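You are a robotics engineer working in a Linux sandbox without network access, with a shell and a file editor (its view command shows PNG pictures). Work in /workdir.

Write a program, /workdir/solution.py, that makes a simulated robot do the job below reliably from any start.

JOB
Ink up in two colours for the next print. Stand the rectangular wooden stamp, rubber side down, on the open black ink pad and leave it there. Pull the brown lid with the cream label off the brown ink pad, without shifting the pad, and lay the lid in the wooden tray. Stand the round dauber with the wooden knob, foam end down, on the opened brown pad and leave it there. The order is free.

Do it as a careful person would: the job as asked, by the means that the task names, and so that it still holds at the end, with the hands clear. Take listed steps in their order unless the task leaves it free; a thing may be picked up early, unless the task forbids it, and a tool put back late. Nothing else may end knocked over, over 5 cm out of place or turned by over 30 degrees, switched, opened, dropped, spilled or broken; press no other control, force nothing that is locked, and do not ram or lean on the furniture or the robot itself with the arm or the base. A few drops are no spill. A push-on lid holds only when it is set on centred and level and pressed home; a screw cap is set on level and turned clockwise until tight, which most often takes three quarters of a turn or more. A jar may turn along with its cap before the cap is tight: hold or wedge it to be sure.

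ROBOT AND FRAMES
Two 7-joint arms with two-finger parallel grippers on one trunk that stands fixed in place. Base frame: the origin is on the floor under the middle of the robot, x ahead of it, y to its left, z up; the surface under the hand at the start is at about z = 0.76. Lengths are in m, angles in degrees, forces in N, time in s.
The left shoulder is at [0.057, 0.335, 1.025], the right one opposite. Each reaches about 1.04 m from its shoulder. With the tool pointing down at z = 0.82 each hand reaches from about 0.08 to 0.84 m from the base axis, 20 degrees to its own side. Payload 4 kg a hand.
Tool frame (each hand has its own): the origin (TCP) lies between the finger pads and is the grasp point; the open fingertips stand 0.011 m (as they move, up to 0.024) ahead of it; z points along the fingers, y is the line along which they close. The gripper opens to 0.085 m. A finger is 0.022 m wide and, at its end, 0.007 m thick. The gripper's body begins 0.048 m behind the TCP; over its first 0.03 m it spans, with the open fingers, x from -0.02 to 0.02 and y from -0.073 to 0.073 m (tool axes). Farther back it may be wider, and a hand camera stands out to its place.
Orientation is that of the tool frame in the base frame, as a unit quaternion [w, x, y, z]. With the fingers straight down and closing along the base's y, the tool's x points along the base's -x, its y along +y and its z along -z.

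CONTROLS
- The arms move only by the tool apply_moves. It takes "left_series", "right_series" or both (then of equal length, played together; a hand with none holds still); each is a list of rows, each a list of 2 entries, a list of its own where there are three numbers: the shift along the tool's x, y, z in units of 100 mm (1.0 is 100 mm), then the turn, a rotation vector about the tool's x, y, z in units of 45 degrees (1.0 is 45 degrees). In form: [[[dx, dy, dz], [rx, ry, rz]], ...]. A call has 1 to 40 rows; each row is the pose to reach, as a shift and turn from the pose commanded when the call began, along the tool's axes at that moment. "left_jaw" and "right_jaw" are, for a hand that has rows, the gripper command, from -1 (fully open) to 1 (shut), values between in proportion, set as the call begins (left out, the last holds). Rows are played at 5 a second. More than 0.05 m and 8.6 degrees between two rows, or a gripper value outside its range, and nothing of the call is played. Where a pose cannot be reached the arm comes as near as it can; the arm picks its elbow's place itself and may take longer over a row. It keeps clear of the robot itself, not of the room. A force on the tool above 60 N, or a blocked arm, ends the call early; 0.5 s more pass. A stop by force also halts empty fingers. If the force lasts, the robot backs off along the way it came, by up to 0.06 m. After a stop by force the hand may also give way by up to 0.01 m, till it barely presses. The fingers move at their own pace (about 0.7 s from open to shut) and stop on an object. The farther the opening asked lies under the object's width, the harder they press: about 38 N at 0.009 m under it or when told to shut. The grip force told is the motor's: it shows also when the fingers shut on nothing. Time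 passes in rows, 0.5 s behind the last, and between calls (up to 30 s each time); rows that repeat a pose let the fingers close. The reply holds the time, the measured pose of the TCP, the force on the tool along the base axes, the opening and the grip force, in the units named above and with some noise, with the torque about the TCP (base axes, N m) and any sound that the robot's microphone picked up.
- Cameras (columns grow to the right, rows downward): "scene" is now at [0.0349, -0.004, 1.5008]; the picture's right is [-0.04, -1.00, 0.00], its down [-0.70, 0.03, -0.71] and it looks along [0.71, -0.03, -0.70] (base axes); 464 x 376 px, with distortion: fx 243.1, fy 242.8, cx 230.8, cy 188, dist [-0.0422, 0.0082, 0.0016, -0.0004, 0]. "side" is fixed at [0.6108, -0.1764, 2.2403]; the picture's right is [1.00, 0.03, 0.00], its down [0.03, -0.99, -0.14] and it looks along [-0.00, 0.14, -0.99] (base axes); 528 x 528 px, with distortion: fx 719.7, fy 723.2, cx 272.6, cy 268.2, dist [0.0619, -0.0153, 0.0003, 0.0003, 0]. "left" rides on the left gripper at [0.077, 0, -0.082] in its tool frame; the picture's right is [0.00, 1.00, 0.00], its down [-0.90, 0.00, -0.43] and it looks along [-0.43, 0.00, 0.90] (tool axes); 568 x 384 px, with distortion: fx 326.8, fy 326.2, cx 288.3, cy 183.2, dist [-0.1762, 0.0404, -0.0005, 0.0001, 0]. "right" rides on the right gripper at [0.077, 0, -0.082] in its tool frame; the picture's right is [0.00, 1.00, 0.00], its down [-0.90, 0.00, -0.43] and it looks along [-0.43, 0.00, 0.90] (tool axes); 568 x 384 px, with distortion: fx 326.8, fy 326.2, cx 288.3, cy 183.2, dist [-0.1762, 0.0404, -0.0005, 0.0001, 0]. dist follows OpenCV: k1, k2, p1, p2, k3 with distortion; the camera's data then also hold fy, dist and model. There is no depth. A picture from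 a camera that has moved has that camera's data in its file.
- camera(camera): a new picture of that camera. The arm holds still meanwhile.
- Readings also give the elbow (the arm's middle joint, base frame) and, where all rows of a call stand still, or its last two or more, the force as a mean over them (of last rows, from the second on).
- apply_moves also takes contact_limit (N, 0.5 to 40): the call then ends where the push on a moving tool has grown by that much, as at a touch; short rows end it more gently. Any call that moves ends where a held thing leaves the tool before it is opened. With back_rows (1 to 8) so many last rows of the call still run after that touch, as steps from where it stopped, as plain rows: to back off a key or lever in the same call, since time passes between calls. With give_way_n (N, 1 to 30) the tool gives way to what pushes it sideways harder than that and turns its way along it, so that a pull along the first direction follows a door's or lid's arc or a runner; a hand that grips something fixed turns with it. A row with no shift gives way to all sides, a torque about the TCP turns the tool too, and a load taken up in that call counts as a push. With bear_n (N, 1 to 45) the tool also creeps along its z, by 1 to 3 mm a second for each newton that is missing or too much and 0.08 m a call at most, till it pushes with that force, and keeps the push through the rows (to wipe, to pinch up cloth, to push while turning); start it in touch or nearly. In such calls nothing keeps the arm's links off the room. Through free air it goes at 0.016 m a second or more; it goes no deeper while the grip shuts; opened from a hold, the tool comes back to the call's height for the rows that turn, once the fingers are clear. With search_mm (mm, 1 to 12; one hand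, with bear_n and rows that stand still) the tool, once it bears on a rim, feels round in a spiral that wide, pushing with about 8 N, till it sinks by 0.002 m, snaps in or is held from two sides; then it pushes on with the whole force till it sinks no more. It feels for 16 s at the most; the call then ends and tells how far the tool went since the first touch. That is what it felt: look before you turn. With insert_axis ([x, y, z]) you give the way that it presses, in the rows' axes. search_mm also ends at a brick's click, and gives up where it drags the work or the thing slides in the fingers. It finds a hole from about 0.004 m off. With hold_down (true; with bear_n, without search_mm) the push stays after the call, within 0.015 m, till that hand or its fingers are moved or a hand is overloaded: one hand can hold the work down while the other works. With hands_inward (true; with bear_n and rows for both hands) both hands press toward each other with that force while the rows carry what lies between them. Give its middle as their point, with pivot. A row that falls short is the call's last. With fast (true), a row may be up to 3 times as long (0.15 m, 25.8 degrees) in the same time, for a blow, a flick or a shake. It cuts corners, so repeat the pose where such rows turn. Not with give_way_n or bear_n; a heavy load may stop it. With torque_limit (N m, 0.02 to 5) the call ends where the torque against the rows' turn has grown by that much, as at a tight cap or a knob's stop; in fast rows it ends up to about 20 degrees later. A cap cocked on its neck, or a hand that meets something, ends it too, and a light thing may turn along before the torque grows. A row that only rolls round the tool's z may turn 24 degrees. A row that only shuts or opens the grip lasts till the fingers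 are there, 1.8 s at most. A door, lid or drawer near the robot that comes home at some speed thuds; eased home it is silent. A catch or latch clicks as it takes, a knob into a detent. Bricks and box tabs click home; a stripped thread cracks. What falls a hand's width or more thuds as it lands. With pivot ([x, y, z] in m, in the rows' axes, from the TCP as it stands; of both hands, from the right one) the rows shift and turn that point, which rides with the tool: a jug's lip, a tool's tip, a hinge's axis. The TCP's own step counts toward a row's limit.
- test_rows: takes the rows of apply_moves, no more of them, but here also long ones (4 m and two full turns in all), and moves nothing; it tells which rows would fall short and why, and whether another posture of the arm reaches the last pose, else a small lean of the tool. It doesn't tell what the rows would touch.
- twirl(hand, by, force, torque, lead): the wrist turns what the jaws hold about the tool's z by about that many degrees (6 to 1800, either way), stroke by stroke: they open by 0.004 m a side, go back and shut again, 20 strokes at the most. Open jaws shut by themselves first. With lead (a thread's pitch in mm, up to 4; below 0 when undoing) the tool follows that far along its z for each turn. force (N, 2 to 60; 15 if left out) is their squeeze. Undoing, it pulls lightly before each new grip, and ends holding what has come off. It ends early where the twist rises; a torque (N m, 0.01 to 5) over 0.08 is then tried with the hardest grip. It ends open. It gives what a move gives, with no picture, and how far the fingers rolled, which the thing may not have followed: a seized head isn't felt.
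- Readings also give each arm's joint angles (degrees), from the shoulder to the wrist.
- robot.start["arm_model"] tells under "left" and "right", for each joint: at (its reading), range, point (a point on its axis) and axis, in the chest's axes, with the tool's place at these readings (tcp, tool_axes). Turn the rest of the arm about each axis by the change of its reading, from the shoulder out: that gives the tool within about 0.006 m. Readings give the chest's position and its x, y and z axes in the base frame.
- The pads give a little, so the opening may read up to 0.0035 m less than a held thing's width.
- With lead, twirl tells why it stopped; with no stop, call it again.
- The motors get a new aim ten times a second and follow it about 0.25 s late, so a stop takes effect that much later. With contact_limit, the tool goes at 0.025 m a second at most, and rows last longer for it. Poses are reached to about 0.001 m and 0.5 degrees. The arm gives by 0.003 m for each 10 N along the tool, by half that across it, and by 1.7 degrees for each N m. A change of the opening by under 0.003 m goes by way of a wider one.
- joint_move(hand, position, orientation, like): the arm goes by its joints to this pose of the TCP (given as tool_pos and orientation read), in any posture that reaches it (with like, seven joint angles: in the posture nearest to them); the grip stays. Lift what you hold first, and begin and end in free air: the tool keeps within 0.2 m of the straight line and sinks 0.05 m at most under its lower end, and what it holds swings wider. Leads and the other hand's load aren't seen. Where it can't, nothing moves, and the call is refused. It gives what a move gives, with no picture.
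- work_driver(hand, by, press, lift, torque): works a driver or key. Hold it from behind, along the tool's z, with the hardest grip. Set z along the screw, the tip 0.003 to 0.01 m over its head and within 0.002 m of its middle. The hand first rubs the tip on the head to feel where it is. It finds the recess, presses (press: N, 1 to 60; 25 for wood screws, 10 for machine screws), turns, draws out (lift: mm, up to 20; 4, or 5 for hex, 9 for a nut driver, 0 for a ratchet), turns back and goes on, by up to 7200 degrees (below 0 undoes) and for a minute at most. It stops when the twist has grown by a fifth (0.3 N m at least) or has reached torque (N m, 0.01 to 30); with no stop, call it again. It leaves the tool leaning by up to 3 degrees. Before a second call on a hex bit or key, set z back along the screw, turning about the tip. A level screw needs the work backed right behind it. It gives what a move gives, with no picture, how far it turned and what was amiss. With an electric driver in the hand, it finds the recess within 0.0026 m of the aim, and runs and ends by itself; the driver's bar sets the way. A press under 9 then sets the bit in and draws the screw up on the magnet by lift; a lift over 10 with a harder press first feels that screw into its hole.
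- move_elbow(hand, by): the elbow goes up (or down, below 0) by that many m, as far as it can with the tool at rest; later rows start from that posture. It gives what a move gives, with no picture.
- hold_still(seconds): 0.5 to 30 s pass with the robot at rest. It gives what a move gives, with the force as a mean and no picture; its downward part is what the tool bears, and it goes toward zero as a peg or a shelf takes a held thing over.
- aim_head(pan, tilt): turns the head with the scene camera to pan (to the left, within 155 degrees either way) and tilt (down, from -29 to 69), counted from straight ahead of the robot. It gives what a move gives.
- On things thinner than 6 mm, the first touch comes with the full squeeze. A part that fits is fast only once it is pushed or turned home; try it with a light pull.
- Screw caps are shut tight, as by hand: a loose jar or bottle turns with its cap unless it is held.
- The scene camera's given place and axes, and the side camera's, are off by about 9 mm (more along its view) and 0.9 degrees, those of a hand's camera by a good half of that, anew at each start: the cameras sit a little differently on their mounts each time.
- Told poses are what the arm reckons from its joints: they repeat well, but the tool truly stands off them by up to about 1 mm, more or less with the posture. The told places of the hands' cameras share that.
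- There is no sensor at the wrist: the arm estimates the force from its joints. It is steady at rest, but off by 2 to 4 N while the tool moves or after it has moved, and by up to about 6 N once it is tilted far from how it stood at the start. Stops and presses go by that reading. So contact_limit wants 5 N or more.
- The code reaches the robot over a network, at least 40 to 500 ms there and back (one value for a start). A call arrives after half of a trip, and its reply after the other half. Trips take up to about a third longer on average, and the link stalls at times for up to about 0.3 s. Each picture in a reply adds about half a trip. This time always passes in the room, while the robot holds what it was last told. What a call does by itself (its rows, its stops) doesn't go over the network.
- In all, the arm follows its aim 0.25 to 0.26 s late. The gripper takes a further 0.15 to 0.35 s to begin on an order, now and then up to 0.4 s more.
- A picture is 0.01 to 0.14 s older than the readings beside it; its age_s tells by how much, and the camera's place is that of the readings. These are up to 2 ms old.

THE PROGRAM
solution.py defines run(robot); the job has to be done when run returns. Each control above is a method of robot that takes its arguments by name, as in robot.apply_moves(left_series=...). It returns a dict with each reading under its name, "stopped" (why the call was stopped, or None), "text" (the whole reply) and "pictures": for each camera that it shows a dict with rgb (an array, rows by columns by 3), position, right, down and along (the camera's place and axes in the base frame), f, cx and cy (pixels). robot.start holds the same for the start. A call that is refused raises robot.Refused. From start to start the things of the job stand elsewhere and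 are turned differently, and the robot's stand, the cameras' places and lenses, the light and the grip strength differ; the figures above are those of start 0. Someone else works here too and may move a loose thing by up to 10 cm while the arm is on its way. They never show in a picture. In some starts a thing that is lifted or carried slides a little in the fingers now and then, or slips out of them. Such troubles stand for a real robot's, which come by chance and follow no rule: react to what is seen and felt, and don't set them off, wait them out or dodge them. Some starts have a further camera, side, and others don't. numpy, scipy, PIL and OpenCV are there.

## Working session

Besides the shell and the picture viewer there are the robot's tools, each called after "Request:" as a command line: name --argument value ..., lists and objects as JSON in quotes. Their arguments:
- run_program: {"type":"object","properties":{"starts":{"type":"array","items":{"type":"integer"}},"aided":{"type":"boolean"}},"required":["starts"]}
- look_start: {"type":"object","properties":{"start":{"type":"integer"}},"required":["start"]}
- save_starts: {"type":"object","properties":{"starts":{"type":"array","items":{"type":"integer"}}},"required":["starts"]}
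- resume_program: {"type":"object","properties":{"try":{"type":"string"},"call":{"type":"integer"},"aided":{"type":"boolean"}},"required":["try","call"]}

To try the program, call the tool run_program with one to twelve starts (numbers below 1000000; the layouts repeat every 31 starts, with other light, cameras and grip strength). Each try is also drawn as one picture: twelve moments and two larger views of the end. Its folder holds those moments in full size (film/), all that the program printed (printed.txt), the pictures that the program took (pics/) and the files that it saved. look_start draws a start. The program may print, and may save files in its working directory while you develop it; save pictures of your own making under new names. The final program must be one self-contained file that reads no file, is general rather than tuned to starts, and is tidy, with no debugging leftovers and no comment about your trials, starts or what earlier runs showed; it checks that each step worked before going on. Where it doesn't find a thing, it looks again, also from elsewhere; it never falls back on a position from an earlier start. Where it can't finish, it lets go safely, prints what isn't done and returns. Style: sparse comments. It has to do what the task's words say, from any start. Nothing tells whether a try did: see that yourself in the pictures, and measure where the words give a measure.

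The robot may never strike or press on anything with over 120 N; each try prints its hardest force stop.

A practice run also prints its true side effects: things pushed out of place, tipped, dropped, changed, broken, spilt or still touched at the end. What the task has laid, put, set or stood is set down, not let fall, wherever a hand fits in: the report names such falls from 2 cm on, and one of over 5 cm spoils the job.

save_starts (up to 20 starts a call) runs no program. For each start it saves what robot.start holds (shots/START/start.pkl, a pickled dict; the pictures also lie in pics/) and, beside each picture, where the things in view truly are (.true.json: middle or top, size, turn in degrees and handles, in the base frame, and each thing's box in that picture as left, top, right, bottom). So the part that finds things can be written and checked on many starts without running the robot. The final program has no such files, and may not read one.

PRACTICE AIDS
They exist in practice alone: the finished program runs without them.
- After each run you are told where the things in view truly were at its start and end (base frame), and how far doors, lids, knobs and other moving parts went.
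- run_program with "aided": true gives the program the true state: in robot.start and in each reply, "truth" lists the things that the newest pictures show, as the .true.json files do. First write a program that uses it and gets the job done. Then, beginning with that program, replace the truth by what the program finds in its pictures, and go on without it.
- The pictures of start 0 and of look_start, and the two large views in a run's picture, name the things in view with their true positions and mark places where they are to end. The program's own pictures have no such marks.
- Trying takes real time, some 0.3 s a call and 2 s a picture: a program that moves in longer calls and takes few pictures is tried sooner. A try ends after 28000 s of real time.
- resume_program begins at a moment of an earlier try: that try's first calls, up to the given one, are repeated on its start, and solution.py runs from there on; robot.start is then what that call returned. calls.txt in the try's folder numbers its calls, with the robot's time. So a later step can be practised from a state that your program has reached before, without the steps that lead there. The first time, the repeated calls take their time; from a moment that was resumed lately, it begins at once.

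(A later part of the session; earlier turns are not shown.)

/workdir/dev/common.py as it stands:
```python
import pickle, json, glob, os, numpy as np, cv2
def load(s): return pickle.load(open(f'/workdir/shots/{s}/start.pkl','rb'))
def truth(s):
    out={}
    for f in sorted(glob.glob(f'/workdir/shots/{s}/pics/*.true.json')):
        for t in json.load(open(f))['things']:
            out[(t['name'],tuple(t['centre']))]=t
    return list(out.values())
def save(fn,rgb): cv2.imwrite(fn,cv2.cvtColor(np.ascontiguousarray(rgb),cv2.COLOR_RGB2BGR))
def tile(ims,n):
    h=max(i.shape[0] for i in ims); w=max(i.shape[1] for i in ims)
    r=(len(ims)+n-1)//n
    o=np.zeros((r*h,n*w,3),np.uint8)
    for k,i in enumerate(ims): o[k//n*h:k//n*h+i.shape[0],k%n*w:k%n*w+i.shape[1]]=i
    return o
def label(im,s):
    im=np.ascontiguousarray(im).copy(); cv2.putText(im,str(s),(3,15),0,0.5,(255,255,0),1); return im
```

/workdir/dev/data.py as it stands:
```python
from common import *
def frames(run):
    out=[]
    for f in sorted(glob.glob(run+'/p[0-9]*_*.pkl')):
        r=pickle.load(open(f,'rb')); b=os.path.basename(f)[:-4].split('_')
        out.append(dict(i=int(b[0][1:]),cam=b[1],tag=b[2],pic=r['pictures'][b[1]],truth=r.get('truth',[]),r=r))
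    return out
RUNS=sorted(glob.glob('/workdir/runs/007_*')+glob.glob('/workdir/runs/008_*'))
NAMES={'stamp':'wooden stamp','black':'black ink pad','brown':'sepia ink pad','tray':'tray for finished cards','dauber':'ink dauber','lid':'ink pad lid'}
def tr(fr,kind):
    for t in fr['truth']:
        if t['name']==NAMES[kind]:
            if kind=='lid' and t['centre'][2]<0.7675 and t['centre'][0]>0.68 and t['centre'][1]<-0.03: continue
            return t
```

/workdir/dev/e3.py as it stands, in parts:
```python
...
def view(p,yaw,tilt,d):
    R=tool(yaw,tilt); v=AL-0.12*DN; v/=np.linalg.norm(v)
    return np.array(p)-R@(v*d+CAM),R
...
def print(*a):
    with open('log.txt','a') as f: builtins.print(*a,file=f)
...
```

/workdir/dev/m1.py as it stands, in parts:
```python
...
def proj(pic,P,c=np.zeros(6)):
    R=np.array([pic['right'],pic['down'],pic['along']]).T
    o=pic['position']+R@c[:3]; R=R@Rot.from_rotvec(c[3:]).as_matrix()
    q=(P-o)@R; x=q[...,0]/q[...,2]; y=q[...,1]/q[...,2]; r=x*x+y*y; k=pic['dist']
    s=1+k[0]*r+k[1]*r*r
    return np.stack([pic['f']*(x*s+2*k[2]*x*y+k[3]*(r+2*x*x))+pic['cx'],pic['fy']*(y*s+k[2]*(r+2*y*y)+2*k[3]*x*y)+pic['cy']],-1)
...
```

View /workdir/dev/sheet2.png

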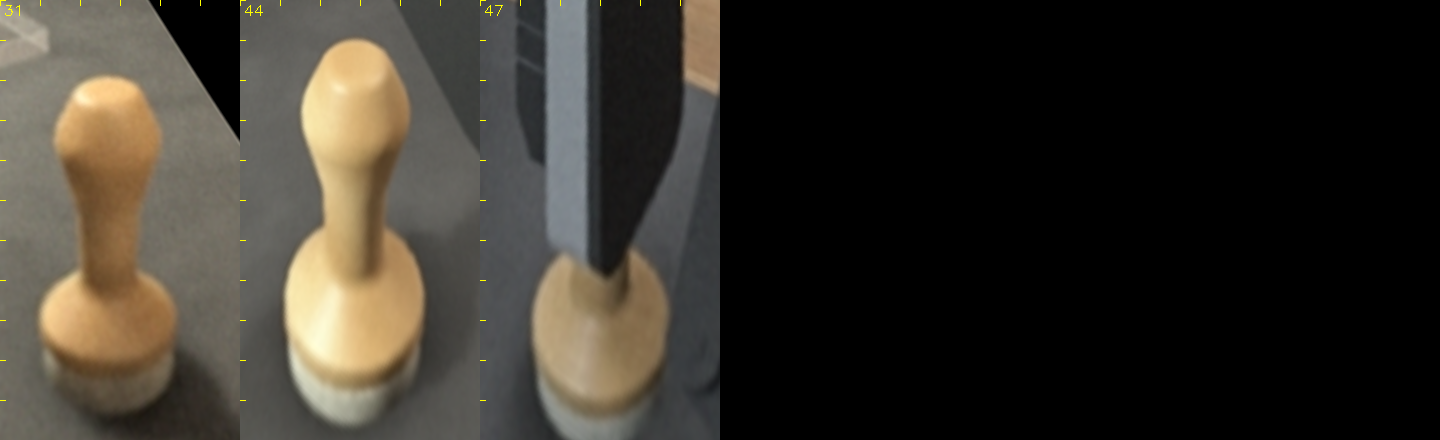

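View /workdir/dev/sheet.png

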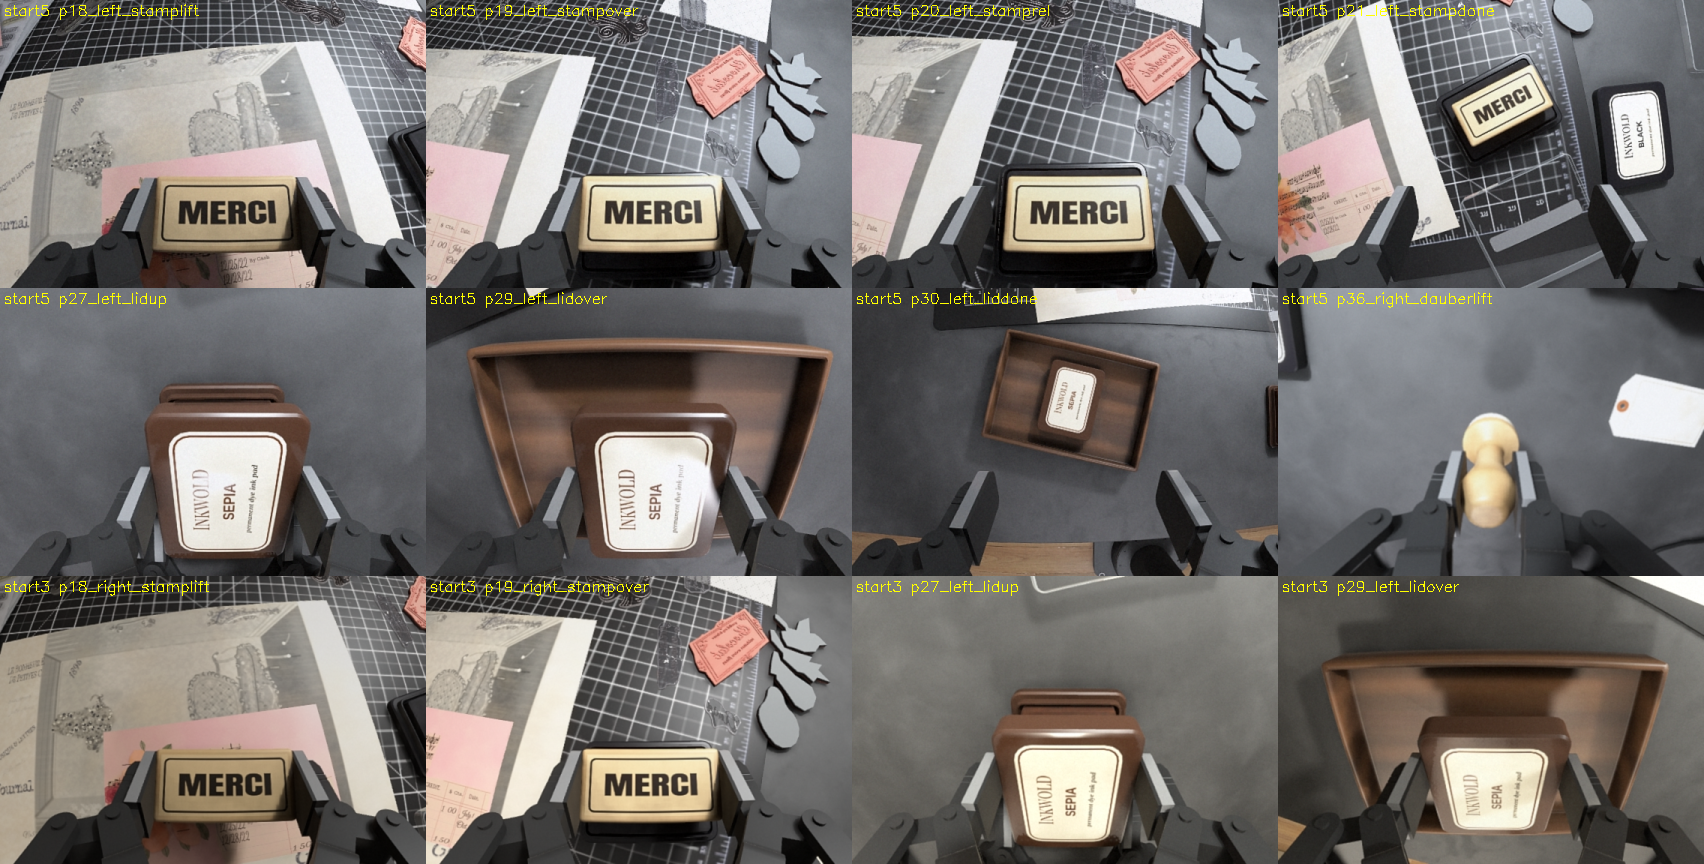

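```bash
cd /workdir/dev && cat > vis.py <<'EOF'
"""Inks up in two colours: stamp on the black pad, brown lid in the tray, dauber on the brown pad."""
from collections import namedtuple
from itertools import product

import cv2
import numpy as np
from scipy import ndimage
from scipy.optimize import least_squares, minimize
from scipy.spatial.transform import Rotation

DESK = 0.76
UP = np.array([0.0, 0.0, 1.0])


# ---------------------------------------------------------------- geometry

def turn(vector):
    return Rotation.from_rotvec(vector).as_matrix()


def spin(yaw):
    return turn(UP * np.radians(yaw))


def wrap(angle, period=360):
    return (angle + period / 2) % period - period / 2


def distance(a, b):
    return float(np.linalg.norm(np.subtract(a, b)))


class Pose:
    def __init__(self, p, R=np.eye(3)):
        self.p, self.R = np.array(p, float), R

    def __matmul__(self, other):
        return Pose(self.apply(other.p), self.R @ other.R)

    def __add__(self, shift):
        return Pose(self.p + shift, self.R)

    def inverse(self):
        return Pose(-self.p @ self.R, self.R.T)

    def apply(self, points):
        return np.asarray(points) @ self.R.T + self.p

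    def local(self, points):
        return (np.asarray(points) - self.p) @ self.R

    def nudged(self, step, axes=np.eye(3)):
        return Pose(self.p + axes @ step[:3], turn(axes @ step[3:]) @ self.R)

    @property
    def yaw(self):
        return float(np.degrees(np.arctan2(self.R[1, 0], self.R[0, 0])))

    @property
    def lean(self):
        return float(np.degrees(np.arccos(np.clip(self.R[2, 2], -1, 1))))


def box_distance(points, half, radius=0.0):
    """Signed distance from a centred box with rounded corners."""
    d = np.abs(points) - (np.asarray(half) - radius)
    return np.linalg.norm(np.maximum(d, 0), axis=-1) + np.minimum(d.max(-1), 0) - radius


# ---------------------------------------------------------------- the things

# A thing's frame lies in the middle of its foot, x along its length.
# mark: half length, half width and corner radius of the outline that is fitted to the picture.
# bands: (from, to, weight) by distance from that outline, for the first rough search.
Shape = namedtuple('Shape', 'size foot mark edge feature bands')
PAD = (0.092, 0.069, 0.017)
GROOVE = (0.0392, 0.0278, 0.004)
SHAPES = {
    'stamp': Shape((0.066, 0.034, 0.025), DESK + 0.003, (0.0279, 0.0123, 0.003), 'line', 'pale',
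                   [(-1, -0.007, -0.6), (-0.005, 0.004, 1), (0.007, 0.012, -0.4)]),
    'lid': Shape((0.092, 0.069, 0.013), DESK + 0.008, (0.038, 0.025, 0.0094), 'label', 'cream',
                 [(-0.008, -0.001, 1), (0.001, 0.007, -1)]),
    'black pad': Shape(PAD, DESK + 0.002, GROOVE, 'line', 'plain dark', [(-1, 0.001, 1), (0.004, 0.014, -1)]),
    'brown pad': Shape(PAD, DESK, GROOVE, 'line', 'brown', [(-1, 0.006, 1), (0.009, 0.018, -1)]),
    'tray': Shape((0.2, 0.14, 0.025), DESK, (0.1, 0.07, 0.004), 'wall', 'brown',
                  [(-0.025, 0, 1), (0.002, 0.016, -1)]),
    'dauber': Shape((0.034, 0.034, 0.07), DESK, None, None, 'wood', None),
}
DAUBER_WOOD = [(0.008, 0.017), (0.0125, 0.017), (0.02, 0.007), (0.038, 0.0075),
               (0.05, 0.0115), (0.057, 0.013), (0.066, 0.0095), (0.07, 0.0055)]  # height, radius
DAUBER_RINGS = np.array([[(r * np.cos(a), r * np.sin(a), z) for a in np.arange(24) * np.pi / 12]
                         for z, r in DAUBER_WOOD])

# How far a fit may move a pose: shifts (m) and turns (rad).
FLAT = np.array([0.03, 0.03, 0, 0, 0, 1])
LEVEL = np.array([0.03, 0.03, 0.02, 0, 0, 1])
LOOSE = np.array([0.03, 0.03, 0.02, 0.15, 0.15, 1])
HELD = np.array([0.01, 0.003, 0.01, 0.03, 0.2, 0.03])


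# ---------------------------------------------------------------- pictures

class View:
    """A hand camera's picture with its colours balanced and its mounting error taken out."""

    def __init__(self, picture, mount, gains):
        self.picture = picture
        self.rgb = cv2.GaussianBlur(picture['rgb'].astype(np.float32), (0, 0), 0.6) * np.float32(gains)
        self.matrix = np.array([[picture['f'], 0, picture['cx']], [0, picture['fy'], picture['cy']], [0, 0, 1]])
        self.lens = np.array(picture['dist'], float)
        self.told = Pose(picture['position'], np.column_stack([picture[k] for k in ('right', 'down', 'along')]))
        self.remount(mount)

    def remount(self, mount):
        self.eye = self.told @ Pose(mount[:3], turn(mount[3:]))

    def project(self, points):
        q = self.eye.local(points)
        x, y = (np.clip(q[..., i] / np.maximum(q[..., 2], 1e-3), -1.4, 1.4) for i in (0, 1))
        k1, k2, p1, p2 = self.lens[:4]
        r = x * x + y * y
        bulge = 1 + k1 * r + k2 * r * r
        bent = np.stack([x * bulge + 2 * p1 * x * y + p2 * (r + 2 * x * x),
                         y * bulge + 2 * p2 * x * y + p1 * (r + 2 * y * y)], -1)
        return bent * np.diag(self.matrix)[:2] + self.matrix[:2, 2]

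    def rays(self, pixels):
        """Directions in the camera's own axes."""
        flat = cv2.undistortPoints(np.float64(pixels).reshape(-1, 1, 2), self.matrix, self.lens)[:, 0]
        return np.column_stack([flat, np.ones(len(flat))])

    def shows(self, points):
        pixels = self.project(points)
        return ((pixels >= 1) & (pixels <= np.array(self.rgb.shape[1::-1]) - 2)).all(-1)

    def colours(self, points):
        pixels = np.float32(self.project(points))
        return cv2.remap(self.rgb, pixels[..., 0], pixels[..., 1], cv2.INTER_LINEAR, borderMode=cv2.BORDER_REPLICATE)


def grey_gains(picture):
    """Channel gains that make the desk, the commonest surface, neutral."""
    rgb = cv2.blur(picture['rgb'].astype(np.float32), (7, 7))[::4, ::4].reshape(-1, 3)
    rgb = rgb[(rgb.min(1) > 45) & (rgb.max(1) < 220)]
    cast = np.log(rgb / rgb[:, 1:2])
    centre = np.zeros(3)
    for spread in (0.3, 0.15, 0.06):
        near = np.abs(cast - centre).max(1) < spread
        if near.any():
            centre = np.median(cast[near], 0)
    return np.exp(-centre)


def light(rgb):
    return np.log(rgb.mean(-1) + 10)


def warmth(rgb):
    return (rgb[..., 0] - rgb[..., 2]) / (rgb.sum(-1) + 30)


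def feature(name, rgb):
    if name == 'cream':
        return np.log(rgb[..., 2] + 10) - 2 * warmth(rgb)
    if name == 'pale':
        return light(rgb) + 6 * np.clip((rgb[..., 1] - rgb[..., 2]) / (rgb.sum(-1) + 30), 0, 0.07)
    if name == 'plain dark':
        return -cv2.dilate(light(rgb), np.ones((5, 5)))
    if name == 'brown':
        return np.clip(warmth(rgb) / 0.12, 0, 1)
    return np.clip(rgb[..., 1] - 0.9 * rgb[..., 2], 0, 75)


def outline(mark, count=18):
    """Points on the straight sides of a mark, and their outward normals."""
    a, b, r = mark
    points, normals = [], []
    for side, t in product((-1, 1), np.linspace(-1, 1, count)):
        points += [(side * a, t * (b - r), 0), (t * (a - r), side * b, 0)]
        normals += [(side, 0, 0), (0, side, 0)]
    return np.array(points), np.array(normals, float)


Trace = namedtuple('Trace', 'view rays heights sides')


def trace(view, name, pose, reach):
    """Finds the thing's outline in the picture, up to reach from where pose puts it."""
    shape = SHAPES[name]
    points, normals = outline(shape.mark)
    points[:, 2] = shape.size[2]
    if shape.edge == 'wall':
        points[((pose.local(view.eye.p) - points) * normals).sum(1) > 0, 2] = 0.001
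    pixel = distance(view.eye.p, pose.p) / view.picture['f']
    step = max(pixel, 0.0005) / 3
    arm = 6
    offsets = np.arange(-int(reach / step) - 2 * arm, int(reach / step) + 2 * arm + 1) * step
    probes = pose.apply(points[:, None] + offsets[:, None] * normals[:, None])
    rgb = view.colours(probes)
    if shape.edge == 'line':
        profile = light(rgb)
        response = np.minimum(np.roll(profile, arm, 1), np.roll(profile, -arm, 1)) - profile
        least = 0.04
    else:
        if shape.edge == 'label':
            profile = ndimage.grey_closing(np.sqrt(rgb[..., 2]) / 10, size=(1, int(0.002 / step) | 1))
        else:
            profile = np.clip(warmth(rgb) * 6, 0, 1.2)
        response = np.roll(profile, arm, 1) - np.roll(profile, -arm, 1)
        response = ndimage.gaussian_filter1d(response, 3, axis=1)
        least = 0.15
    response = np.where(np.abs(offsets) <= reach, response, -1) * view.shows(probes)
    best = (response * (1 - 0.5 * (offsets / reach) ** 2).clip(0)).argmax(1)
    rows = np.arange(len(points))
    for _ in range(2):
        best += np.stack([response[rows, best + k] for k in (-1, 0, 1)]).argmax(0) - 1
    before, peak, after = (response[rows, best + k] for k in (-1, 0, 1))
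    fine = (0.5 * (before - after) / np.minimum(before - 2 * peak + after, -1e-6)).clip(-0.5, 0.5)
    found = pose.apply(points + (offsets[best] + fine * step)[:, None] * normals)
    keep = (peak > least) & (np.minimum(before, after) > 0)
    sides = np.tile([0, 1], len(points) // 2) + 2 * (rows >= len(points) // 2)
    return Trace(view, view.rays(view.project(found))[keep], points[keep, 2], sides[keep])


def misfit(found, name, pose):
    """How far each traced point lies from the outline, in pixels."""
    eye = pose.inverse() @ found.view.eye
    rays = found.rays @ eye.R.T
    points = eye.p + rays * ((found.heights - eye.p[2]) / rays[:, 2])[:, None]
    a, b, r = SHAPES[name].mark
    return box_distance(points[:, :2], (a, b), r) * found.view.picture['f'] / np.linalg.norm(eye.p)


def fit_outline(views, name, pose, freedom, axes, reach):
    tolerance = 2.5 if name == 'tray' else 0.8
    step = np.zeros(6)
    for span in (reach, reach / 2, reach / 4, reach / 4):
        traces = [trace(v, name, pose.nudged(step * freedom, axes), max(span, 0.002)) for v in views]

        def errors(x):
            trial = pose.nudged(x * freedom, axes)
            return np.concatenate([misfit(t, name, trial) / tolerance for t in traces] + [x / 2])
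        step = least_squares(errors, step, loss='cauchy', f_scale=max(0.5, span / 0.003), max_nfev=12).x
    pose = pose.nudged(step * freedom, axes)
    sides = np.concatenate([t.sides[np.abs(misfit(t, name, pose)) < tolerance] for t in traces])
    shares = np.bincount(sides, minlength=4) / (18 * len(views))
    return pose, float(min(shares.mean(), np.sort(shares)[1] + 0.2))


def has_its_colours(view, name, pose):
    shape = SHAPES[name]
    points, normals = outline(shape.mark)

    def band(offset):
        rgb = view.colours(pose.apply(points + offset * normals + UP * shape.size[2])[None])[0]
        return np.median(rgb, 0)
    if name == 'lid':
        return warmth(band(0.004)) > 0.055 and light(band(-0.005)) > light(band(0.004)) + 0.3
    if name == 'stamp':
        return warmth(band(0.002)) > 0.03 and light(band(0.002)) > 4.2
    if name == 'black pad':
        return warmth(band(-0.003)) < 0.05 and light(band(-0.003)) < 4.9
    return warmth(band(-0.003)) > 0.08


def silhouette_match(view, wood, pose):
    """Contrast in woodiness between the dauber's silhouette and a fringe round it."""
    rings = view.project(pose.apply(DAUBER_RINGS))
    fringe = max(3, int(0.003 * view.picture['f'] / distance(view.eye.p, pose.p)))
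    low = np.maximum(rings.min((0, 1)).astype(int) - fringe - 1, 0)
    high = np.maximum(rings.max((0, 1)).astype(int) + fringe + 2, 0)
    patch = wood[low[1]:high[1], low[0]:high[0]]
    if patch.size < 0.7 * np.prod(np.ptp(rings, axis=(0, 1)) + 2 * fringe):
        return -1.0
    mask = np.zeros(patch.shape, np.uint8)
    for pair in zip(rings, rings[1:]):
        cv2.fillConvexPoly(mask, cv2.convexHull(np.int32((np.concatenate(pair) - low) * 16)), 255, cv2.LINE_AA, 4)
    mask = cv2.erode(mask, np.ones((3, 3)))
    round_it = cv2.dilate(mask, np.ones((2 * fringe + 1,) * 2)) - mask
    inside, outside = ((patch * m).sum() / max(m.sum(), 1) for m in (mask, round_it))
    return float((inside - outside) / (inside / 2 + 35))


def fit_dauber(views, pose, freedom, axes):
    woods = [feature('wood', v.rgb) for v in views]
    free = np.flatnonzero(freedom[:5] if pose.lean < 45 else freedom)

    def moved(x):
        step = np.zeros(6)
        step[free] = x
        return pose.nudged(step * freedom, axes)

    def cost(x):
        return 0.02 * (x @ x) - np.mean([silhouette_match(v, w, moved(x)) for v, w in zip(views, woods)])
    x = np.zeros(len(free))
    for size in (0.3, 0.1):
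        result = minimize(cost, x, method='Nelder-Mead',
                          options=dict(initial_simplex=x + size * np.eye(len(x) + 1, len(x)), xatol=0.005, fatol=1))
        x = result.x
    return moved(x), -float(result.fun)


def fit(views, name, pose, freedom=FLAT, axes=np.eye(3), reach=0.008):
    """Refines a pose; gives it back with a score from 0 to 1."""
    if name == 'dauber':
        return fit_dauber(views, pose, freedom, axes)
    pose, score = fit_outline(views, name, pose, freedom, axes, reach)
    return pose, score if has_its_colours(views[-1], name, pose) else 0.0


def guesses(view, name, middle, radius, count):
    """The likeliest places of a thing within radius of middle, from the picture laid flat."""
    shape, cell = SHAPES[name], 0.004 if name == 'tray' else 0.002
    span = np.arange(-radius - shape.size[0] * 0.7, radius + shape.size[0] * 0.7, cell)
    grid = np.stack(np.meshgrid(span, span, [0.0], indexing='ij'), -1)[:, :, 0]
    points = grid + middle + UP * shape.size[2] * (0.5 if name == 'dauber' else 1)
    image = np.float32(feature(shape.feature, view.colours(points)))
    if name == 'dauber':
        yaws = [0]
        scores = [cv2.GaussianBlur(image, (0, 0), 4) - cv2.GaussianBlur(image, (0, 0), 12)]
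    else:
        half = int((np.hypot(*shape.mark[:2]) + 0.02) / cell)
        patch = np.stack(np.meshgrid(*[np.arange(-half, half + 1) * cell] * 2, indexing='ij'), -1)
        yaws, scores = np.arange(-90, 90, 7.5), []
        for yaw in yaws:
            d = box_distance(patch @ spin(yaw)[:2, :2], shape.mark[:2], shape.mark[2])
            masks = [((d >= low) & (d < high), weight) for low, high, weight in shape.bands]
            scores.append(cv2.filter2D(image, -1, np.float32(sum(m * w / m.sum() for m, w in masks))))
    which = np.argmax(scores, 0)
    score = np.max(scores, 0) * view.shows(points) * (np.linalg.norm(grid, axis=-1) <= radius)
    peaks = np.argwhere((score == ndimage.maximum_filter(score, 11)) & (score > 0.3 * score.max()) & (score > 0))
    peaks = sorted(map(tuple, peaks), key=lambda at: -score[at])[:count]
    return [Pose(grid[at] + middle, spin(yaws[which[at]])) for at in peaks]
EOF
cat > t1.py <<'EOF'
from data import *
from vis import *
import m1,time,sys
KN={'stamp':'stamp','lid':'lid','black pad':'black','brown pad':'brown','tray':'tray','dauber':'dauber'}
def tpose(f,name):
    t=tr(f,KN[name])
    if t is None: return None
    return Pose(t['centre'][:2]+[t['foot_top_z'][0]],spin(t['yaw']))
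def calibrate(views,pose):
    x=np.zeros(9); sc=np.array([.003,.003,.006,.006,.006,.006,.02,.02,.1])
    poses=[fit([v],'lid',pose,LEVEL,reach=0.012)[0] for v in views]
    traces=[trace(v,'lid',p,0.002) for v,p in zip(views,poses)]
    def unpack(x):
        x=x*sc
        for v in views: v.remount(x[:6])
        return pose.nudged(np.array([x[6],x[7],0,0,0,x[8]]))
    def err(x):
        p=unpack(x); return np.concatenate([misfit(t,'lid',p) for t in traces]+[x[:6]*0.7])
    s=least_squares(err,x,loss='soft_l1'); return unpack(s.x),(s.x*sc)[:6],np.median(abs(s.fun))
if __name__=='__main__':
  C={}
  for run in RUNS:
    F=frames(run)
    for h in ('left','right'):
        g=grey_gains([f for f in F if f['cam']==h][0]['pic'])
        V=[f for f in F if f['cam']==h and f['tag']=='cal']; p=tpose(V[0],'lid')
        q,m,e=calibrate([View(f['pic'],np.zeros(6),g) for f in V],p); C[run,h]=(m,g)
        print(run[-7:],h[0],np.round(g,2),np.round(m[:3]*1000,1),np.round(np.degrees(m[3:]),2),'err',np.round((q.p-p.p)[:2]*1000,1),round(q.yaw-p.yaw,2),round(e,2))
  pickle.dump(C,open('cal2.pkl','wb'))
EOF
python3 t1.py
```

```text
_start2 l [1.02 1.   0.98] [-3.4  3.2  8.3] [0.28 0.12 0.18] err [-0.   0.8] -0.18 0.25
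_start2 r [1.02 1.   0.99] [-5.5  0.6 15.9] [-0.21  0.44  0.03] err [-0.7 -0.9] -0.37 0.19
_start3 l [0.97 1.   1.07] [ 0.3 -2.2 -1.6] [-0.46 -0.25  0.2 ] err [0.1 0. ] -0.46 0.31
_start3 r [0.97 1.   1.04] [-4.5 -1.8 -1.1] [-0.54  0.41  0.02] err [0.7 0.4] 0.1 0.15
_start7 l [0.94 1.   1.09] [0.5 0.9 0.2] [ 0.02 -0.2  -0.03] err [-0.3 -0.4] -0.23 0.17
_start7 r [0.95 1.   1.06] [ 2.3 -2.2  1.2] [-0.17 -0.15 -0.11] err [0.1 0.1] -0.07 0.25
_start9 l [0.96 1.   1.09] [-2.4 -0.9 -2.8] [-0.12  0.5   0.09] err [-0.2  0.4] 0.38 0.24
_start9 r [0.92 1.   1.13] [-1.1 -1.4  2.4] [-0.7  -0.6  -0.04] err [ 1.8 -0.5] -0.2 0.23
start10 l [0.95 1.   1.05] [ 2.3 -4.  -2.5] [-0.25  0.39  0.13] err [ 0.7 -0.1] -0.09 0.19
start10 r [0.98 1.   1.04] [-0.1 -2.8  5.2] [ 0.16 -0.13 -0.01] err [-0.5  0.1] 0.12 0.17
start11 l [0.92 1.   1.1 ] [3.7 1.6 5.7] [-0.34  0.83  0.03] err [0.3 0.2] 0.38 0.19
start11 r [0.99 1.   1.05] [-0.8 -1.7 -0.9] [-0.49  0.37 -0.04] err [ 0.1 -0.1] 0.25 0.36
start12 l [0.96 1.   1.14] [ 0.2 -3.5  2.4] [-0.26  0.16 -0.02] err [-0.9 -0.3] 0.4 0.22
start12 r [0.97 1.   1.1 ] [-1.4  1.3  7.4] [-0.38  0.36  0.02] err [-0.6  1.2] 0.05 0.23
start24 l [1.02 1.   0.97] [-0.8 -4.3  0.7] [-0.11 -0.13  0.01] err [0.  0.5] 0.33 0.18
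start24 r [1.01 1.   0.99] [-4.9  3.8  9.8] [-0.15 -0.13  0.02] err [ 0.9 -0.1] -0.33 0.15
_start4 l [1.   1.   0.99] [0.3 4.3 7.4] [-0.3   0.42  0.01] err [0.4 0.1] -0.25 0.15
_start4 r [0.98 1.   1.  ] [-0.5  2.6  3. ] [-0.31  0.2  -0.07] err [-0.4 -0.5] 0.35 0.3
_start5 l [1.01 1.   0.96] [-5.1 -0.5  2.2] [ 0.25  0.26 -0.01] err [-0.1  0.6] 0.13 0.21
_start5 r [1.02 1.   0.96] [2.6 2.1 3.6] [-0.25  0.01  0.02] err [ 0.6 -1.4] -0.42 0.2
_start6 l [0.98 1.   0.99] [5.6 0.2 1. ] [-0.55 -0.03  0.02] err [0.3 0. ] 0.06 0.14
_start6 r [1. 1. 1.] [-1.6 -3.6 -0.1] [-0.47 -0.15 -0.07] err [ 0.5 -0.7] 0.51 0.22
_start8 l [0.99 1.   1.03] [-0.8  1.8 16.5] [-0.02  0.17  0.1 ] err [-0.9 -0.8] -0.11 0.23
_start8 r [0.9  1.   1.07] [ 3.3 -4.1  1.1] [-0.29 -0.12  0.3 ] err [ 1.5 -1.3] -0.51 0.25
```

```bash
cd /workdir/dev && cat > t2.py <<'EOF'
from t1 import *
from multiprocessing import Pool
cv2.setNumThreads(1)
C=pickle.load(open('cal2.pkl','rb'))
def job(a):
    run,name=a; out=[]
    for f in frames(run):
        if f['cam']=='scene' or f['tag'] in ('stampat','stampgrip','lidgrip','daubergrip','holdlow') : continue
        v=View(f['pic'],*C[run,f['cam']]); tp=tpose(f,name)
        mid=v.eye.p+v.eye.R[:,2]*(SHAPES[name].foot-v.eye.p[2])/v.eye.R[2,2]
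        t0=time.time(); res=[]
        for k,g in enumerate(guesses(v,name,mid,0.33,4)):
            p,s=fit([v],name,g); res.append((s,k,p))
        vis=False
        if tp is not None:
            sz=np.array(SHAPES[name].size); cs=tp.apply([[i*sz[0]/2,j*sz[1]/2,sz[2]] for i in(-1,1) for j in(-1,1)]); px=v.project(cs)
            vis=bool(v.shows(cs).all() and px[:,1].max()<300 and abs(tp.p[2]-SHAPES[name].foot)<0.004)
            if name=='brown pad' and f['i']<29: vis=False
            if name=='black pad' and f['i']>18: vis=False
        good=[r for r in res if tp is not None and distance(r[2].p[:2],tp.p[:2])<0.012]
        bad=[r for r in res if tp is None or distance(r[2].p[:2],tp.p[:2])>0.03]
        g=max(good,key=lambda r:r[0]) if good else None; b=max(bad,key=lambda r:r[0]) if bad else None
        out.append(dict(run=run[-11:],i=f['i'],tag=f['tag'],vis=vis,g=g and g[0],k=g and g[1],b=b and b[0],bp=b and b[2].p.round(3),e=g and (g[2].p-tp.p)[:2]*1000,ey=g and wrap(g[2].yaw-tp.yaw,180),t=time.time()-t0,d=tp and distance(tp.p,v.eye.p)))
    return out
if __name__=='__main__':
  for name in sys.argv[1:]:
    with Pool(2) as P: O=sum(P.map(job,[(r,name) for r in RUNS]),[])
    V=[o for o in O if o['vis']]; G=[o for o in V if o['g'] is not None]
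    print('==',name,'visible',len(V),'time',round(np.mean([o['t'] for o in O]),2),'score pct',np.percentile([o['g'] for o in G],[0,5,25,50]).round(2),'rank',np.bincount([o['k'] for o in G]))
    E=np.array([o['e'] for o in G if o['g']>0.5 and o['d']<0.3]); print(' err mean',E.mean(0).round(1),'sd',E.std(0).round(1),'max',abs(E).max(0).round(1),'yaw',np.max([abs(o['ey']) for o in G if o['g']>0.5]).round(1))
    print(' low:',[(o['run'][-7:],o['i'],o['g'] and round(o['g'],2),round(o['d'],2)) for o in sorted(V,key=lambda o:o['g'] or 0)[:12]])
    print(' false:',[(o['run'][-7:],o['i'],round(o['b'],2),o['bp'][:2].tolist()) for o in sorted(O,key=lambda o:-(o['b'] or 0))[:8]])
EOF
time OMP_NUM_THREADS=1 python3 t2.py stamp lid 'black pad' 'brown pad' tray dauber
```

```text
multiprocessing.pool.RemoteTraceback: 
"""
Traceback (most recent call last):
  File "/workdir/dev/t2.py", line 13, in job
    p,s=fit([v],name,g); res.append((s,k,p))
        ~~~^^^^^^^^^^^^
  File "/workdir/dev/vis.py", line 307, in fit
    pose, score = fit_outline(views, name, pose, freedom, axes, reach)
                  ~~~~~~~~~~~^^^^^^^^^^^^^^^^^^^^^^^^^^^^^^^^^^^^^^^^^
  File "/workdir/dev/vis.py", line 238, in fit_outline
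    traces = [trace(v, name, pose.nudged(step * freedom, axes), max(span, 0.002)) for v in views]
              ~~~~~^^^^^^^^^^^^^^^^^^^^^^^^^^^^^^^^^^^^^^^^^^^^^^^^^^^^^^^^^^^^^^
  File "/workdir/dev/vis.py", line 216, in trace
    best += np.stack([response[rows, best + k] for k in (-1, 0, 1)]).argmax(0) - 1
                      ~~~~~~~~^^^^^^^^^^^^^^^^
IndexError: index 81 is out of bounds for axis 1 with size 81
"""

The above exception was the direct cause of the following exception:

Traceback (most recent call last):
  File "/workdir/dev/t2.py", line 27, in <module>
    with Pool(2) as P: O=sum(P.map(job,[(r,name) for r in RUNS]),[])
                             ~~~~~^^^^^^^^^^^^^^^^^^^^^^^^^^^^^^
IndexError: index 81 is out of bounds for axis 1 with size 81

real	1m17.963s
user	2m9.225s
sys	0m4.982s
```

```bash
cd /workdir/dev && python3 - <<'EOF'
s=open('vis.py').read()
s=s.replace("""    best = (response * (1 - 0.5 * (offsets / reach) ** 2).clip(0)).argmax(1)
""","""    best = (response * (1 - 0.5 * (offsets / reach) ** 2).clip(0.1)).argmax(1).clip(3, len(offsets) - 4)
""")
open('vis.py','w').write(s)
s=open('t2.py').read()
s=s.replace("if f['cam']=='scene' or f['tag'] in ('stampat','stampgrip','lidgrip','daubergrip','holdlow') : continue","if f['i'] not in USE[name] or f['cam']=='scene': continue")
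s=s.replace("def job(a):","USE={'stamp':[0,2,3,5,13,14,15,22,33],'lid':[0,1,2,3,5,6,9,13,23,25,33],'black pad':[0,1,2,3,5,9,13,14,15,33],'brown pad':[0,1,2,3,22,30,31,32,37],'tray':[0,1,2,5,6,14,22,30,31],'dauber':[0,1,2,3,9,14,22,31,32,33,34]}\ndef job(a):")
open('t2.py','w').write(s)
EOF
time OMP_NUM_THREADS=1 OPENBLAS_NUM_THREADS=1 python3 t2.py stamp lid 'black pad' 'brown pad' tray dauber 2>&1 | tail -30
```

```text
== lid visible 72 time 0.46 score pct [0.71 0.76 1.   1.  ] rank [70]
 err mean [ 0.1 -0. ] sd [0.6 0.6] max [1.9 1.7] yaw 0.9
 low: [('_start2', 0, None, 0.56), ('_start3', 0, None, 0.57), ('_start7', 25, 0.71, 0.25), ('_start7', 9, 0.75, 0.29), ('_start9', 9, 0.75, 0.29), ('start12', 9, 0.75, 0.29), ('_start6', 9, 0.76, 0.29), ('_start5', 9, 0.82, 0.29), ('start11', 9, 0.96, 0.29), ('_start2', 1, 1.0, 0.5), ('_start2', 5, 1.0, 0.28), ('_start2', 6, 1.0, 0.19)]
 false: [('start10', 2, 0.86, [0.59, 0.001]), ('_start8', 3, 0.65, [0.593, 0.0]), ('_start5', 3, 0.51, [0.606, -0.016]), ('start12', 2, 0.43, [0.569, 0.013]), ('_start9', 3, 0.42, [0.543, -0.0]), ('_start9', 2, 0.42, [0.559, 0.013]), ('start10', 3, 0.37, [0.589, -0.002]), ('start11', 5, 0.31, [0.708, 0.166])]
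== black pad visible 36 time 0.47 score pct [0.2  0.2  0.2  0.31] rank [13  1  3  2]
 err mean [0.4 0.2] sd [0. 0.] max [0.4 0.2] yaw 0.9
 low: [('_start2', 2, None, 0.57), ('_start2', 3, None, 0.49), ('_start3', 2, None, 0.57), ('_start7', 2, None, 0.52), ('_start9', 2, None, 0.53), ('start10', 2, None, 0.53), ('start10', 3, None, 0.51), ('start11', 2, None, 0.51), ('start12', 2, None, 0.52), ('start24', 2, None, 0.52), ('start24', 3, None, 0.5), ('_start4', 2, None, 0.51)]
 false: [('_start8', 2, 0.37, [0.85, 0.476]), ('_start4', 2, 0.36, [0.803, 0.477]), ('start10', 15, 0.35, [0.979, 0.341]), ('_start2', 2, 0.32, [0.861, 0.451]), ('start11', 2, 0.31, [0.801, 0.478]), ('start24', 13, 0.31, [0.775, -0.073]), ('_start6', 15, 0.29, [0.976, 0.298]), ('_start3', 15, 0.28, [0.978, 0.3])]
== brown pad visible 27 time 0.54 score pct [0.   0.2  0.2  0.26] rank [23  0  1  1]
 err mean [ 0.9 -0.3] sd [1.  0.5] max [2.4 1.1] yaw 1.0
 low: [('_start3', 32, None, 0.31), ('_start7', 32, None, 0.27), ('start12', 31, 0.0, 0.21), ('_start2', 31, 0.2, 0.2), ('_start2', 37, 0.2, 0.18), ('_start9', 37, 0.2, 0.19), ('start11', 31, 0.2, 0.22), ('start12', 37, 0.2, 0.19), ('_start5', 31, 0.2, 0.21), ('_start8', 37, 0.2, 0.19), ('_start3', 37, 0.26, 0.19), ('_start7', 37, 0.26, 0.19)]
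 false: [('_start9', 30, 0.62, [0.548, 0.294]), ('_start5', 30, 0.48, [0.634, 0.268]), ('_start6', 30, 0.44, [0.522, 0.244]), ('start11', 30, 0.42, [0.489, 0.114]), ('_start2', 30, 0.39, [0.512, 0.18]), ('_start2', 22, 0.38, [0.573, 0.279]), ('_start8', 2, 0.32, [0.805, 0.213]), ('start10', 30, 0.31, [0.645, 0.196])]
/workdir/dev/t2.py:31: RuntimeWarning: Mean of empty slice.
  E=np.array([o['e'] for o in G if o['g']>0.5 and o['d']<0.3]); print(' err mean',E.mean(0).round(1),'sd',E.std(0).round(1),'max',abs(E).max(0).round(1),'yaw',np.max([abs(o['ey']) for o in G if o['g']>0.5]).round(1))
numpy/_core/_methods.py:144: RuntimeWarning: invalid value encountered in scalar divide
  ret = ret.dtype.type(ret / rcount)
numpy/_core/_methods.py:222: RuntimeWarning: Degrees of freedom <= 0 for slice
  ret = _var(a, axis=axis, dtype=dtype, out=out, ddof=ddof,
numpy/_core/_methods.py:180: RuntimeWarning: invalid value encountered in divide
  arrmean = um.true_divide(arrmean, div, out=arrmean,
numpy/_core/_methods.py:214: RuntimeWarning: invalid value encountered in scalar divide
  ret = ret.dtype.type(ret / rcount)
== tray visible 32 time 0.24 score pct [0.68 0.76 0.94 0.99] rank [32]
Traceback (most recent call last):
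  File "/workdir/dev/t2.py", line 31, in <module>
    E=np.array([o['e'] for o in G if o['g']>0.5 and o['d']<0.3]); print(' err mean',E.mean(0).round(1),'sd',E.std(0).round(1),'max',abs(E).max(0).round(1),'yaw',np.max([abs(o['ey']) for o in G if o['g']>0.5]).round(1))
                                                                                                                                    ~~~~~~~~~~^^^
ValueError: zero-size array to reduction operation maximum which has no identity
real	2m9.122s
user	3m58.487s
sys	0m9.705s
```

```bash
cd /workdir/dev && cat > t3.py <<'EOF'
from t1 import *
C=pickle.load(open('cal2.pkl','rb'))
for name,i in (('stamp',14),('black pad',13),('brown pad',31)):
    R=[]
    for run in RUNS:
        F=frames(run)
        if i>=len(F): continue
        f=F[i]; v=View(f['pic'],*C[run,f['cam']]); tp=tpose(f,name); sh=SHAPES[name]
        P,N=outline(sh.mark); P[:,2]=sh.size[2]; off=np.arange(-0.005,0.00501,0.0001)
        L=light(v.colours(tp.apply(P[:,None]+off[:,None]*N[:,None]))); side=np.tile([0,1],len(P)//2)+2*(np.arange(len(P))>=len(P)//2)
        m=[L[side==k].mean(0) for k in range(4)]
        r=[np.minimum(np.roll(x,15),np.roll(x,-15))-x for x in m]; a=[off[15+x[15:-15].argmax()]*1000 for x in r]; dep=[x[15:-15].max() for x in r]
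        R.append([(a[0]+a[2])/2,(a[1]+a[3])/2]+dep)
    print(name); print(np.round(R,2))
    print(np.round(np.exp(np.mean(m,0)[::5])-10))
EOF
python3 t3.py
```

```text
stamp
[[-0.15 -0.4   0.53  0.6   0.55  0.58]
 [-0.15 -0.4   0.5   0.53  0.51  0.51]
 [-0.2  -0.4   0.43  0.45  0.44  0.44]
 [-0.15 -0.4   0.52  0.53  0.53  0.55]
 [-0.1  -0.35  0.55  0.6   0.56  0.6 ]
 [-0.1  -0.4   0.52  0.51  0.45  0.5 ]
 [-0.2  -0.45  0.51  0.54  0.51  0.52]
 [-0.2  -0.45  0.42  0.46  0.43  0.45]
 [-0.15 -0.4   0.5   0.52  0.51  0.52]
 [-0.15 -0.35  0.6   0.61  0.61  0.64]
 [-0.2  -0.4   0.3   0.31  0.31  0.3 ]
 [-0.15 -0.4   0.68  0.83  0.8   0.88]]
[180. 189. 192. 192. 187. 173. 159. 164. 152. 126. 143. 171. 171. 146.
 137. 147. 147. 140. 130. 122. 118.]
black pad
[[-0.65  1.2   0.82  0.97  0.74  0.2 ]
 [-0.7  -0.5   0.91  0.97  0.58  0.68]
 [-0.85 -0.6   0.84  1.    0.44  0.51]
 [-0.65 -0.4   0.83  0.86  0.57  0.57]
 [-0.6  -0.4   0.99  1.12  0.68  0.76]
 [-0.75 -0.55  0.89  0.99  0.51  0.57]
 [-0.75 -0.45  0.89  0.9   0.52  0.51]
 [-0.75 -0.45  0.76  0.69  0.48  0.44]
 [-0.7  -0.5   0.99  1.11  0.55  0.57]
 [-0.6  -0.4   1.01  1.11  0.58  0.66]
 [-0.8  -0.55  0.54  0.53  0.29  0.38]
 [-0.65 -0.45  1.14  1.28  0.81  0.99]]
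[54. 54. 54. 54. 53. 48. 36. 27. 32. 39. 35. 34. 42. 50. 55. 58. 60. 57.
 56. 59. 63.]
brown pad
[[-0.5  -0.4   0.9   0.81  0.74  0.7 ]
 [-0.35 -0.35  0.78  0.74  0.69  0.65]
 [-0.55 -0.4   0.53  0.45  0.4   0.4 ]
 [-0.55 -0.4   0.62  0.46  0.4   0.44]
 [-0.45 -0.4   0.84  0.75  0.72  0.66]
 [-0.45 -0.35  0.65  0.56  0.46  0.45]
 [ 1.15 -1.2   0.09  0.47  0.03  0.01]
 [-0.45 -0.35  0.84  0.71  0.6   0.67]
 [-0.6  -0.45  0.57  0.54  0.42  0.43]
 [-0.5  -0.35  0.55  0.47  0.39  0.42]
 [-0.4  -0.35  0.75  0.58  0.61  0.56]]
[65. 64. 62. 56. 48. 42. 41. 44. 48. 50. 47. 41. 37. 38. 44. 50. 53. 55.
 56. 57. 59.]
```

```bash
cd /workdir/dev && sed -i 's/GROOVE = (0.0392, 0.0278, 0.004)/GROOVE = (0.0386, 0.02735, 0.004)/; s/(0.0279, 0.0123, 0.003)/(0.02775, 0.0119, 0.003)/; s/^FLAT = .*/FLAT = np.array([0.03, 0.03, 0.001, 0, 0, 1])/; s/else 0.8$/else 1.0/' vis.py && sed -i "s/o\['d'\]<0.3\]/o['d']<0.45]/" t2.py && time OMP_NUM_THREADS=1 OPENBLAS_NUM_THREADS=1 python3 t2.py stamp 'black pad' 'brown pad' tray dauber 2>&1 | tail -30
```

```text
== stamp visible 36 time 0.42 score pct [0.64 0.76 1.   1.  ] rank [27  1  3]
 err mean [ 0.5 -0.1] sd [0.7 0.7] max [2.2 1.8] yaw 0.6
 low: [('_start9', 2, None, 0.45), ('start10', 2, None, 0.45), ('start11', 2, None, 0.43), ('_start5', 2, None, 0.44), ('_start6', 2, None, 0.46), ('_start7', 2, 0.64, 0.44), ('start24', 2, 0.69, 0.44), ('_start2', 2, 0.83, 0.46), ('_start4', 2, 0.94, 0.43), ('_start2', 14, 1.0, 0.22), ('_start2', 15, 1.0, 0.18), ('_start3', 2, 1.0, 0.47)]
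 false: [('_start8', 14, 0.33, [0.811, 0.353]), ('_start5', 0, 0.33, [0.381, 0.499]), ('_start5', 15, 0.32, [0.8, 0.222]), ('_start2', 15, 0.31, [0.803, 0.174]), ('_start3', 15, 0.28, [0.802, 0.171]), ('start10', 15, 0.28, [0.803, 0.223]), ('_start7', 22, 0.26, [0.502, 0.297]), ('start12', 22, 0.26, [0.345, 0.137])]
== black pad visible 36 time 0.49 score pct [0.22 0.54 0.98 1.  ] rank [12  1  2]
 err mean [0.1 0.1] sd [0.6 0.7] max [1.1 1.2] yaw 1.0
 low: [('_start2', 2, None, 0.57), ('_start2', 3, None, 0.49), ('_start3', 2, None, 0.57), ('_start7', 2, None, 0.52), ('_start7', 3, None, 0.51), ('_start9', 2, None, 0.53), ('_start9', 3, None, 0.52), ('start10', 2, None, 0.53), ('start10', 3, None, 0.51), ('start11', 2, None, 0.51), ('start11', 3, None, 0.51), ('start12', 2, None, 0.52)]
 false: [('_start2', 3, 0.85, [0.851, -0.094]), ('start10', 3, 0.71, [0.845, -0.046]), ('_start4', 3, 0.71, [0.8, -0.048]), ('_start6', 2, 0.6, [0.848, -0.027]), ('start10', 15, 0.48, [0.974, 0.34]), ('_start8', 2, 0.39, [0.851, 0.493]), ('_start2', 2, 0.38, [0.5, 0.038]), ('_start7', 14, 0.38, [0.748, 0.024])]
== brown pad visible 27 time 0.5 score pct [0.   0.12 0.65 0.74] rank [23  0  2]
 err mean [1.  0.4] sd [1.1 2.7] max [ 3.3 10.2] yaw 1.0
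 low: [('_start3', 32, None, 0.31), ('_start7', 32, None, 0.27), ('start12', 31, 0.0, 0.21), ('start12', 37, 0.0, 0.19), ('start11', 37, 0.61, 0.2), ('_start3', 37, 0.64, 0.19), ('_start9', 37, 0.64, 0.19), ('_start7', 37, 0.65, 0.19), ('_start5', 37, 0.65, 0.19), ('_start6', 37, 0.67, 0.19), ('_start2', 37, 0.67, 0.18), ('_start8', 37, 0.68, 0.19)]
 false: [('start11', 31, 0.62, [0.486, 0.1]), ('_start2', 1, 0.61, [0.238, -0.294]), ('_start8', 30, 0.61, [0.5, 0.237]), ('_start5', 30, 0.54, [0.566, 0.287]), ('start11', 30, 0.51, [0.488, 0.117]), ('_start7', 30, 0.5, [0.448, 0.36]), ('_start6', 30, 0.5, [0.522, 0.242]), ('_start3', 30, 0.48, [0.641, 0.272])]
== tray visible 32 time 0.23 score pct [0.86 0.91 0.99 1.  ] rank [32]
 err mean [-0.7  0.7] sd [0.6 0.6] max [2.4 1.6] yaw 0.9
 low: [('start12', 30, 0.86, 0.32), ('_start2', 0, 0.9, 0.44), ('_start6', 0, 0.92, 0.44), ('_start2', 22, 0.93, 0.32), ('_start2', 30, 0.93, 0.32), ('start11', 0, 0.93, 0.44), ('start12', 22, 0.94, 0.32), ('start10', 0, 0.99, 0.45), ('start10', 22, 0.99, 0.33), ('start10', 30, 0.99, 0.33), ('_start6', 22, 0.99, 0.32), ('_start6', 30, 0.99, 0.32)]
 false: [('_start3', 1, 0.59, [0.321, -0.328]), ('_start2', 0, 0.53, [0.319, 0.334]), ('_start2', 1, 0.53, [0.318, -0.328]), ('_start3', 0, 0.53, [0.321, 0.331]), ('start12', 30, 0.46, [0.299, 0.025]), ('start12', 22, 0.43, [0.299, 0.029]), ('start24', 5, 0.43, [0.631, 0.141]), ('start24', 0, 0.4, [0.656, 0.139])]
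== dauber visible 43 time 0.21 score pct [0.45 0.48 0.55 0.59] rank [41  1  0  1]
 err mean [0.2 0.1] sd [1.  0.8] max [3.  1.6] yaw 88.0
 low: [('_start8', 34, 0.45, 0.2), ('start24', 1, 0.47, 0.47), ('_start2', 32, 0.48, 0.26), ('_start7', 34, 0.51, 0.2), ('start12', 33, 0.52, 0.23), ('_start9', 32, 0.53, 0.27), ('_start8', 33, 0.53, 0.24), ('_start7', 33, 0.53, 0.24), ('_start8', 1, 0.54, 0.45), ('start10', 33, 0.55, 0.23), ('start24', 33, 0.55, 0.23), ('_start3', 1, 0.55, 0.47)]
 false: [('_start9', 0, 0.36, [0.15, 0.46]), ('start12', 0, 0.35, [0.292, 0.088]), ('start10', 1, 0.35, [0.286, -0.087]), ('start24', 34, 0.34, [0.367, -0.004]), ('start12', 1, 0.33, [0.285, -0.084]), ('start24', 0, 0.33, [0.29, 0.088]), ('_start2', 3, 0.32, [0.707, -0.606]), ('_start5', 22, 0.32, [0.731, 0.357])]
real	1m50.223s
user	3m20.372s
sys	0m9.391s
```

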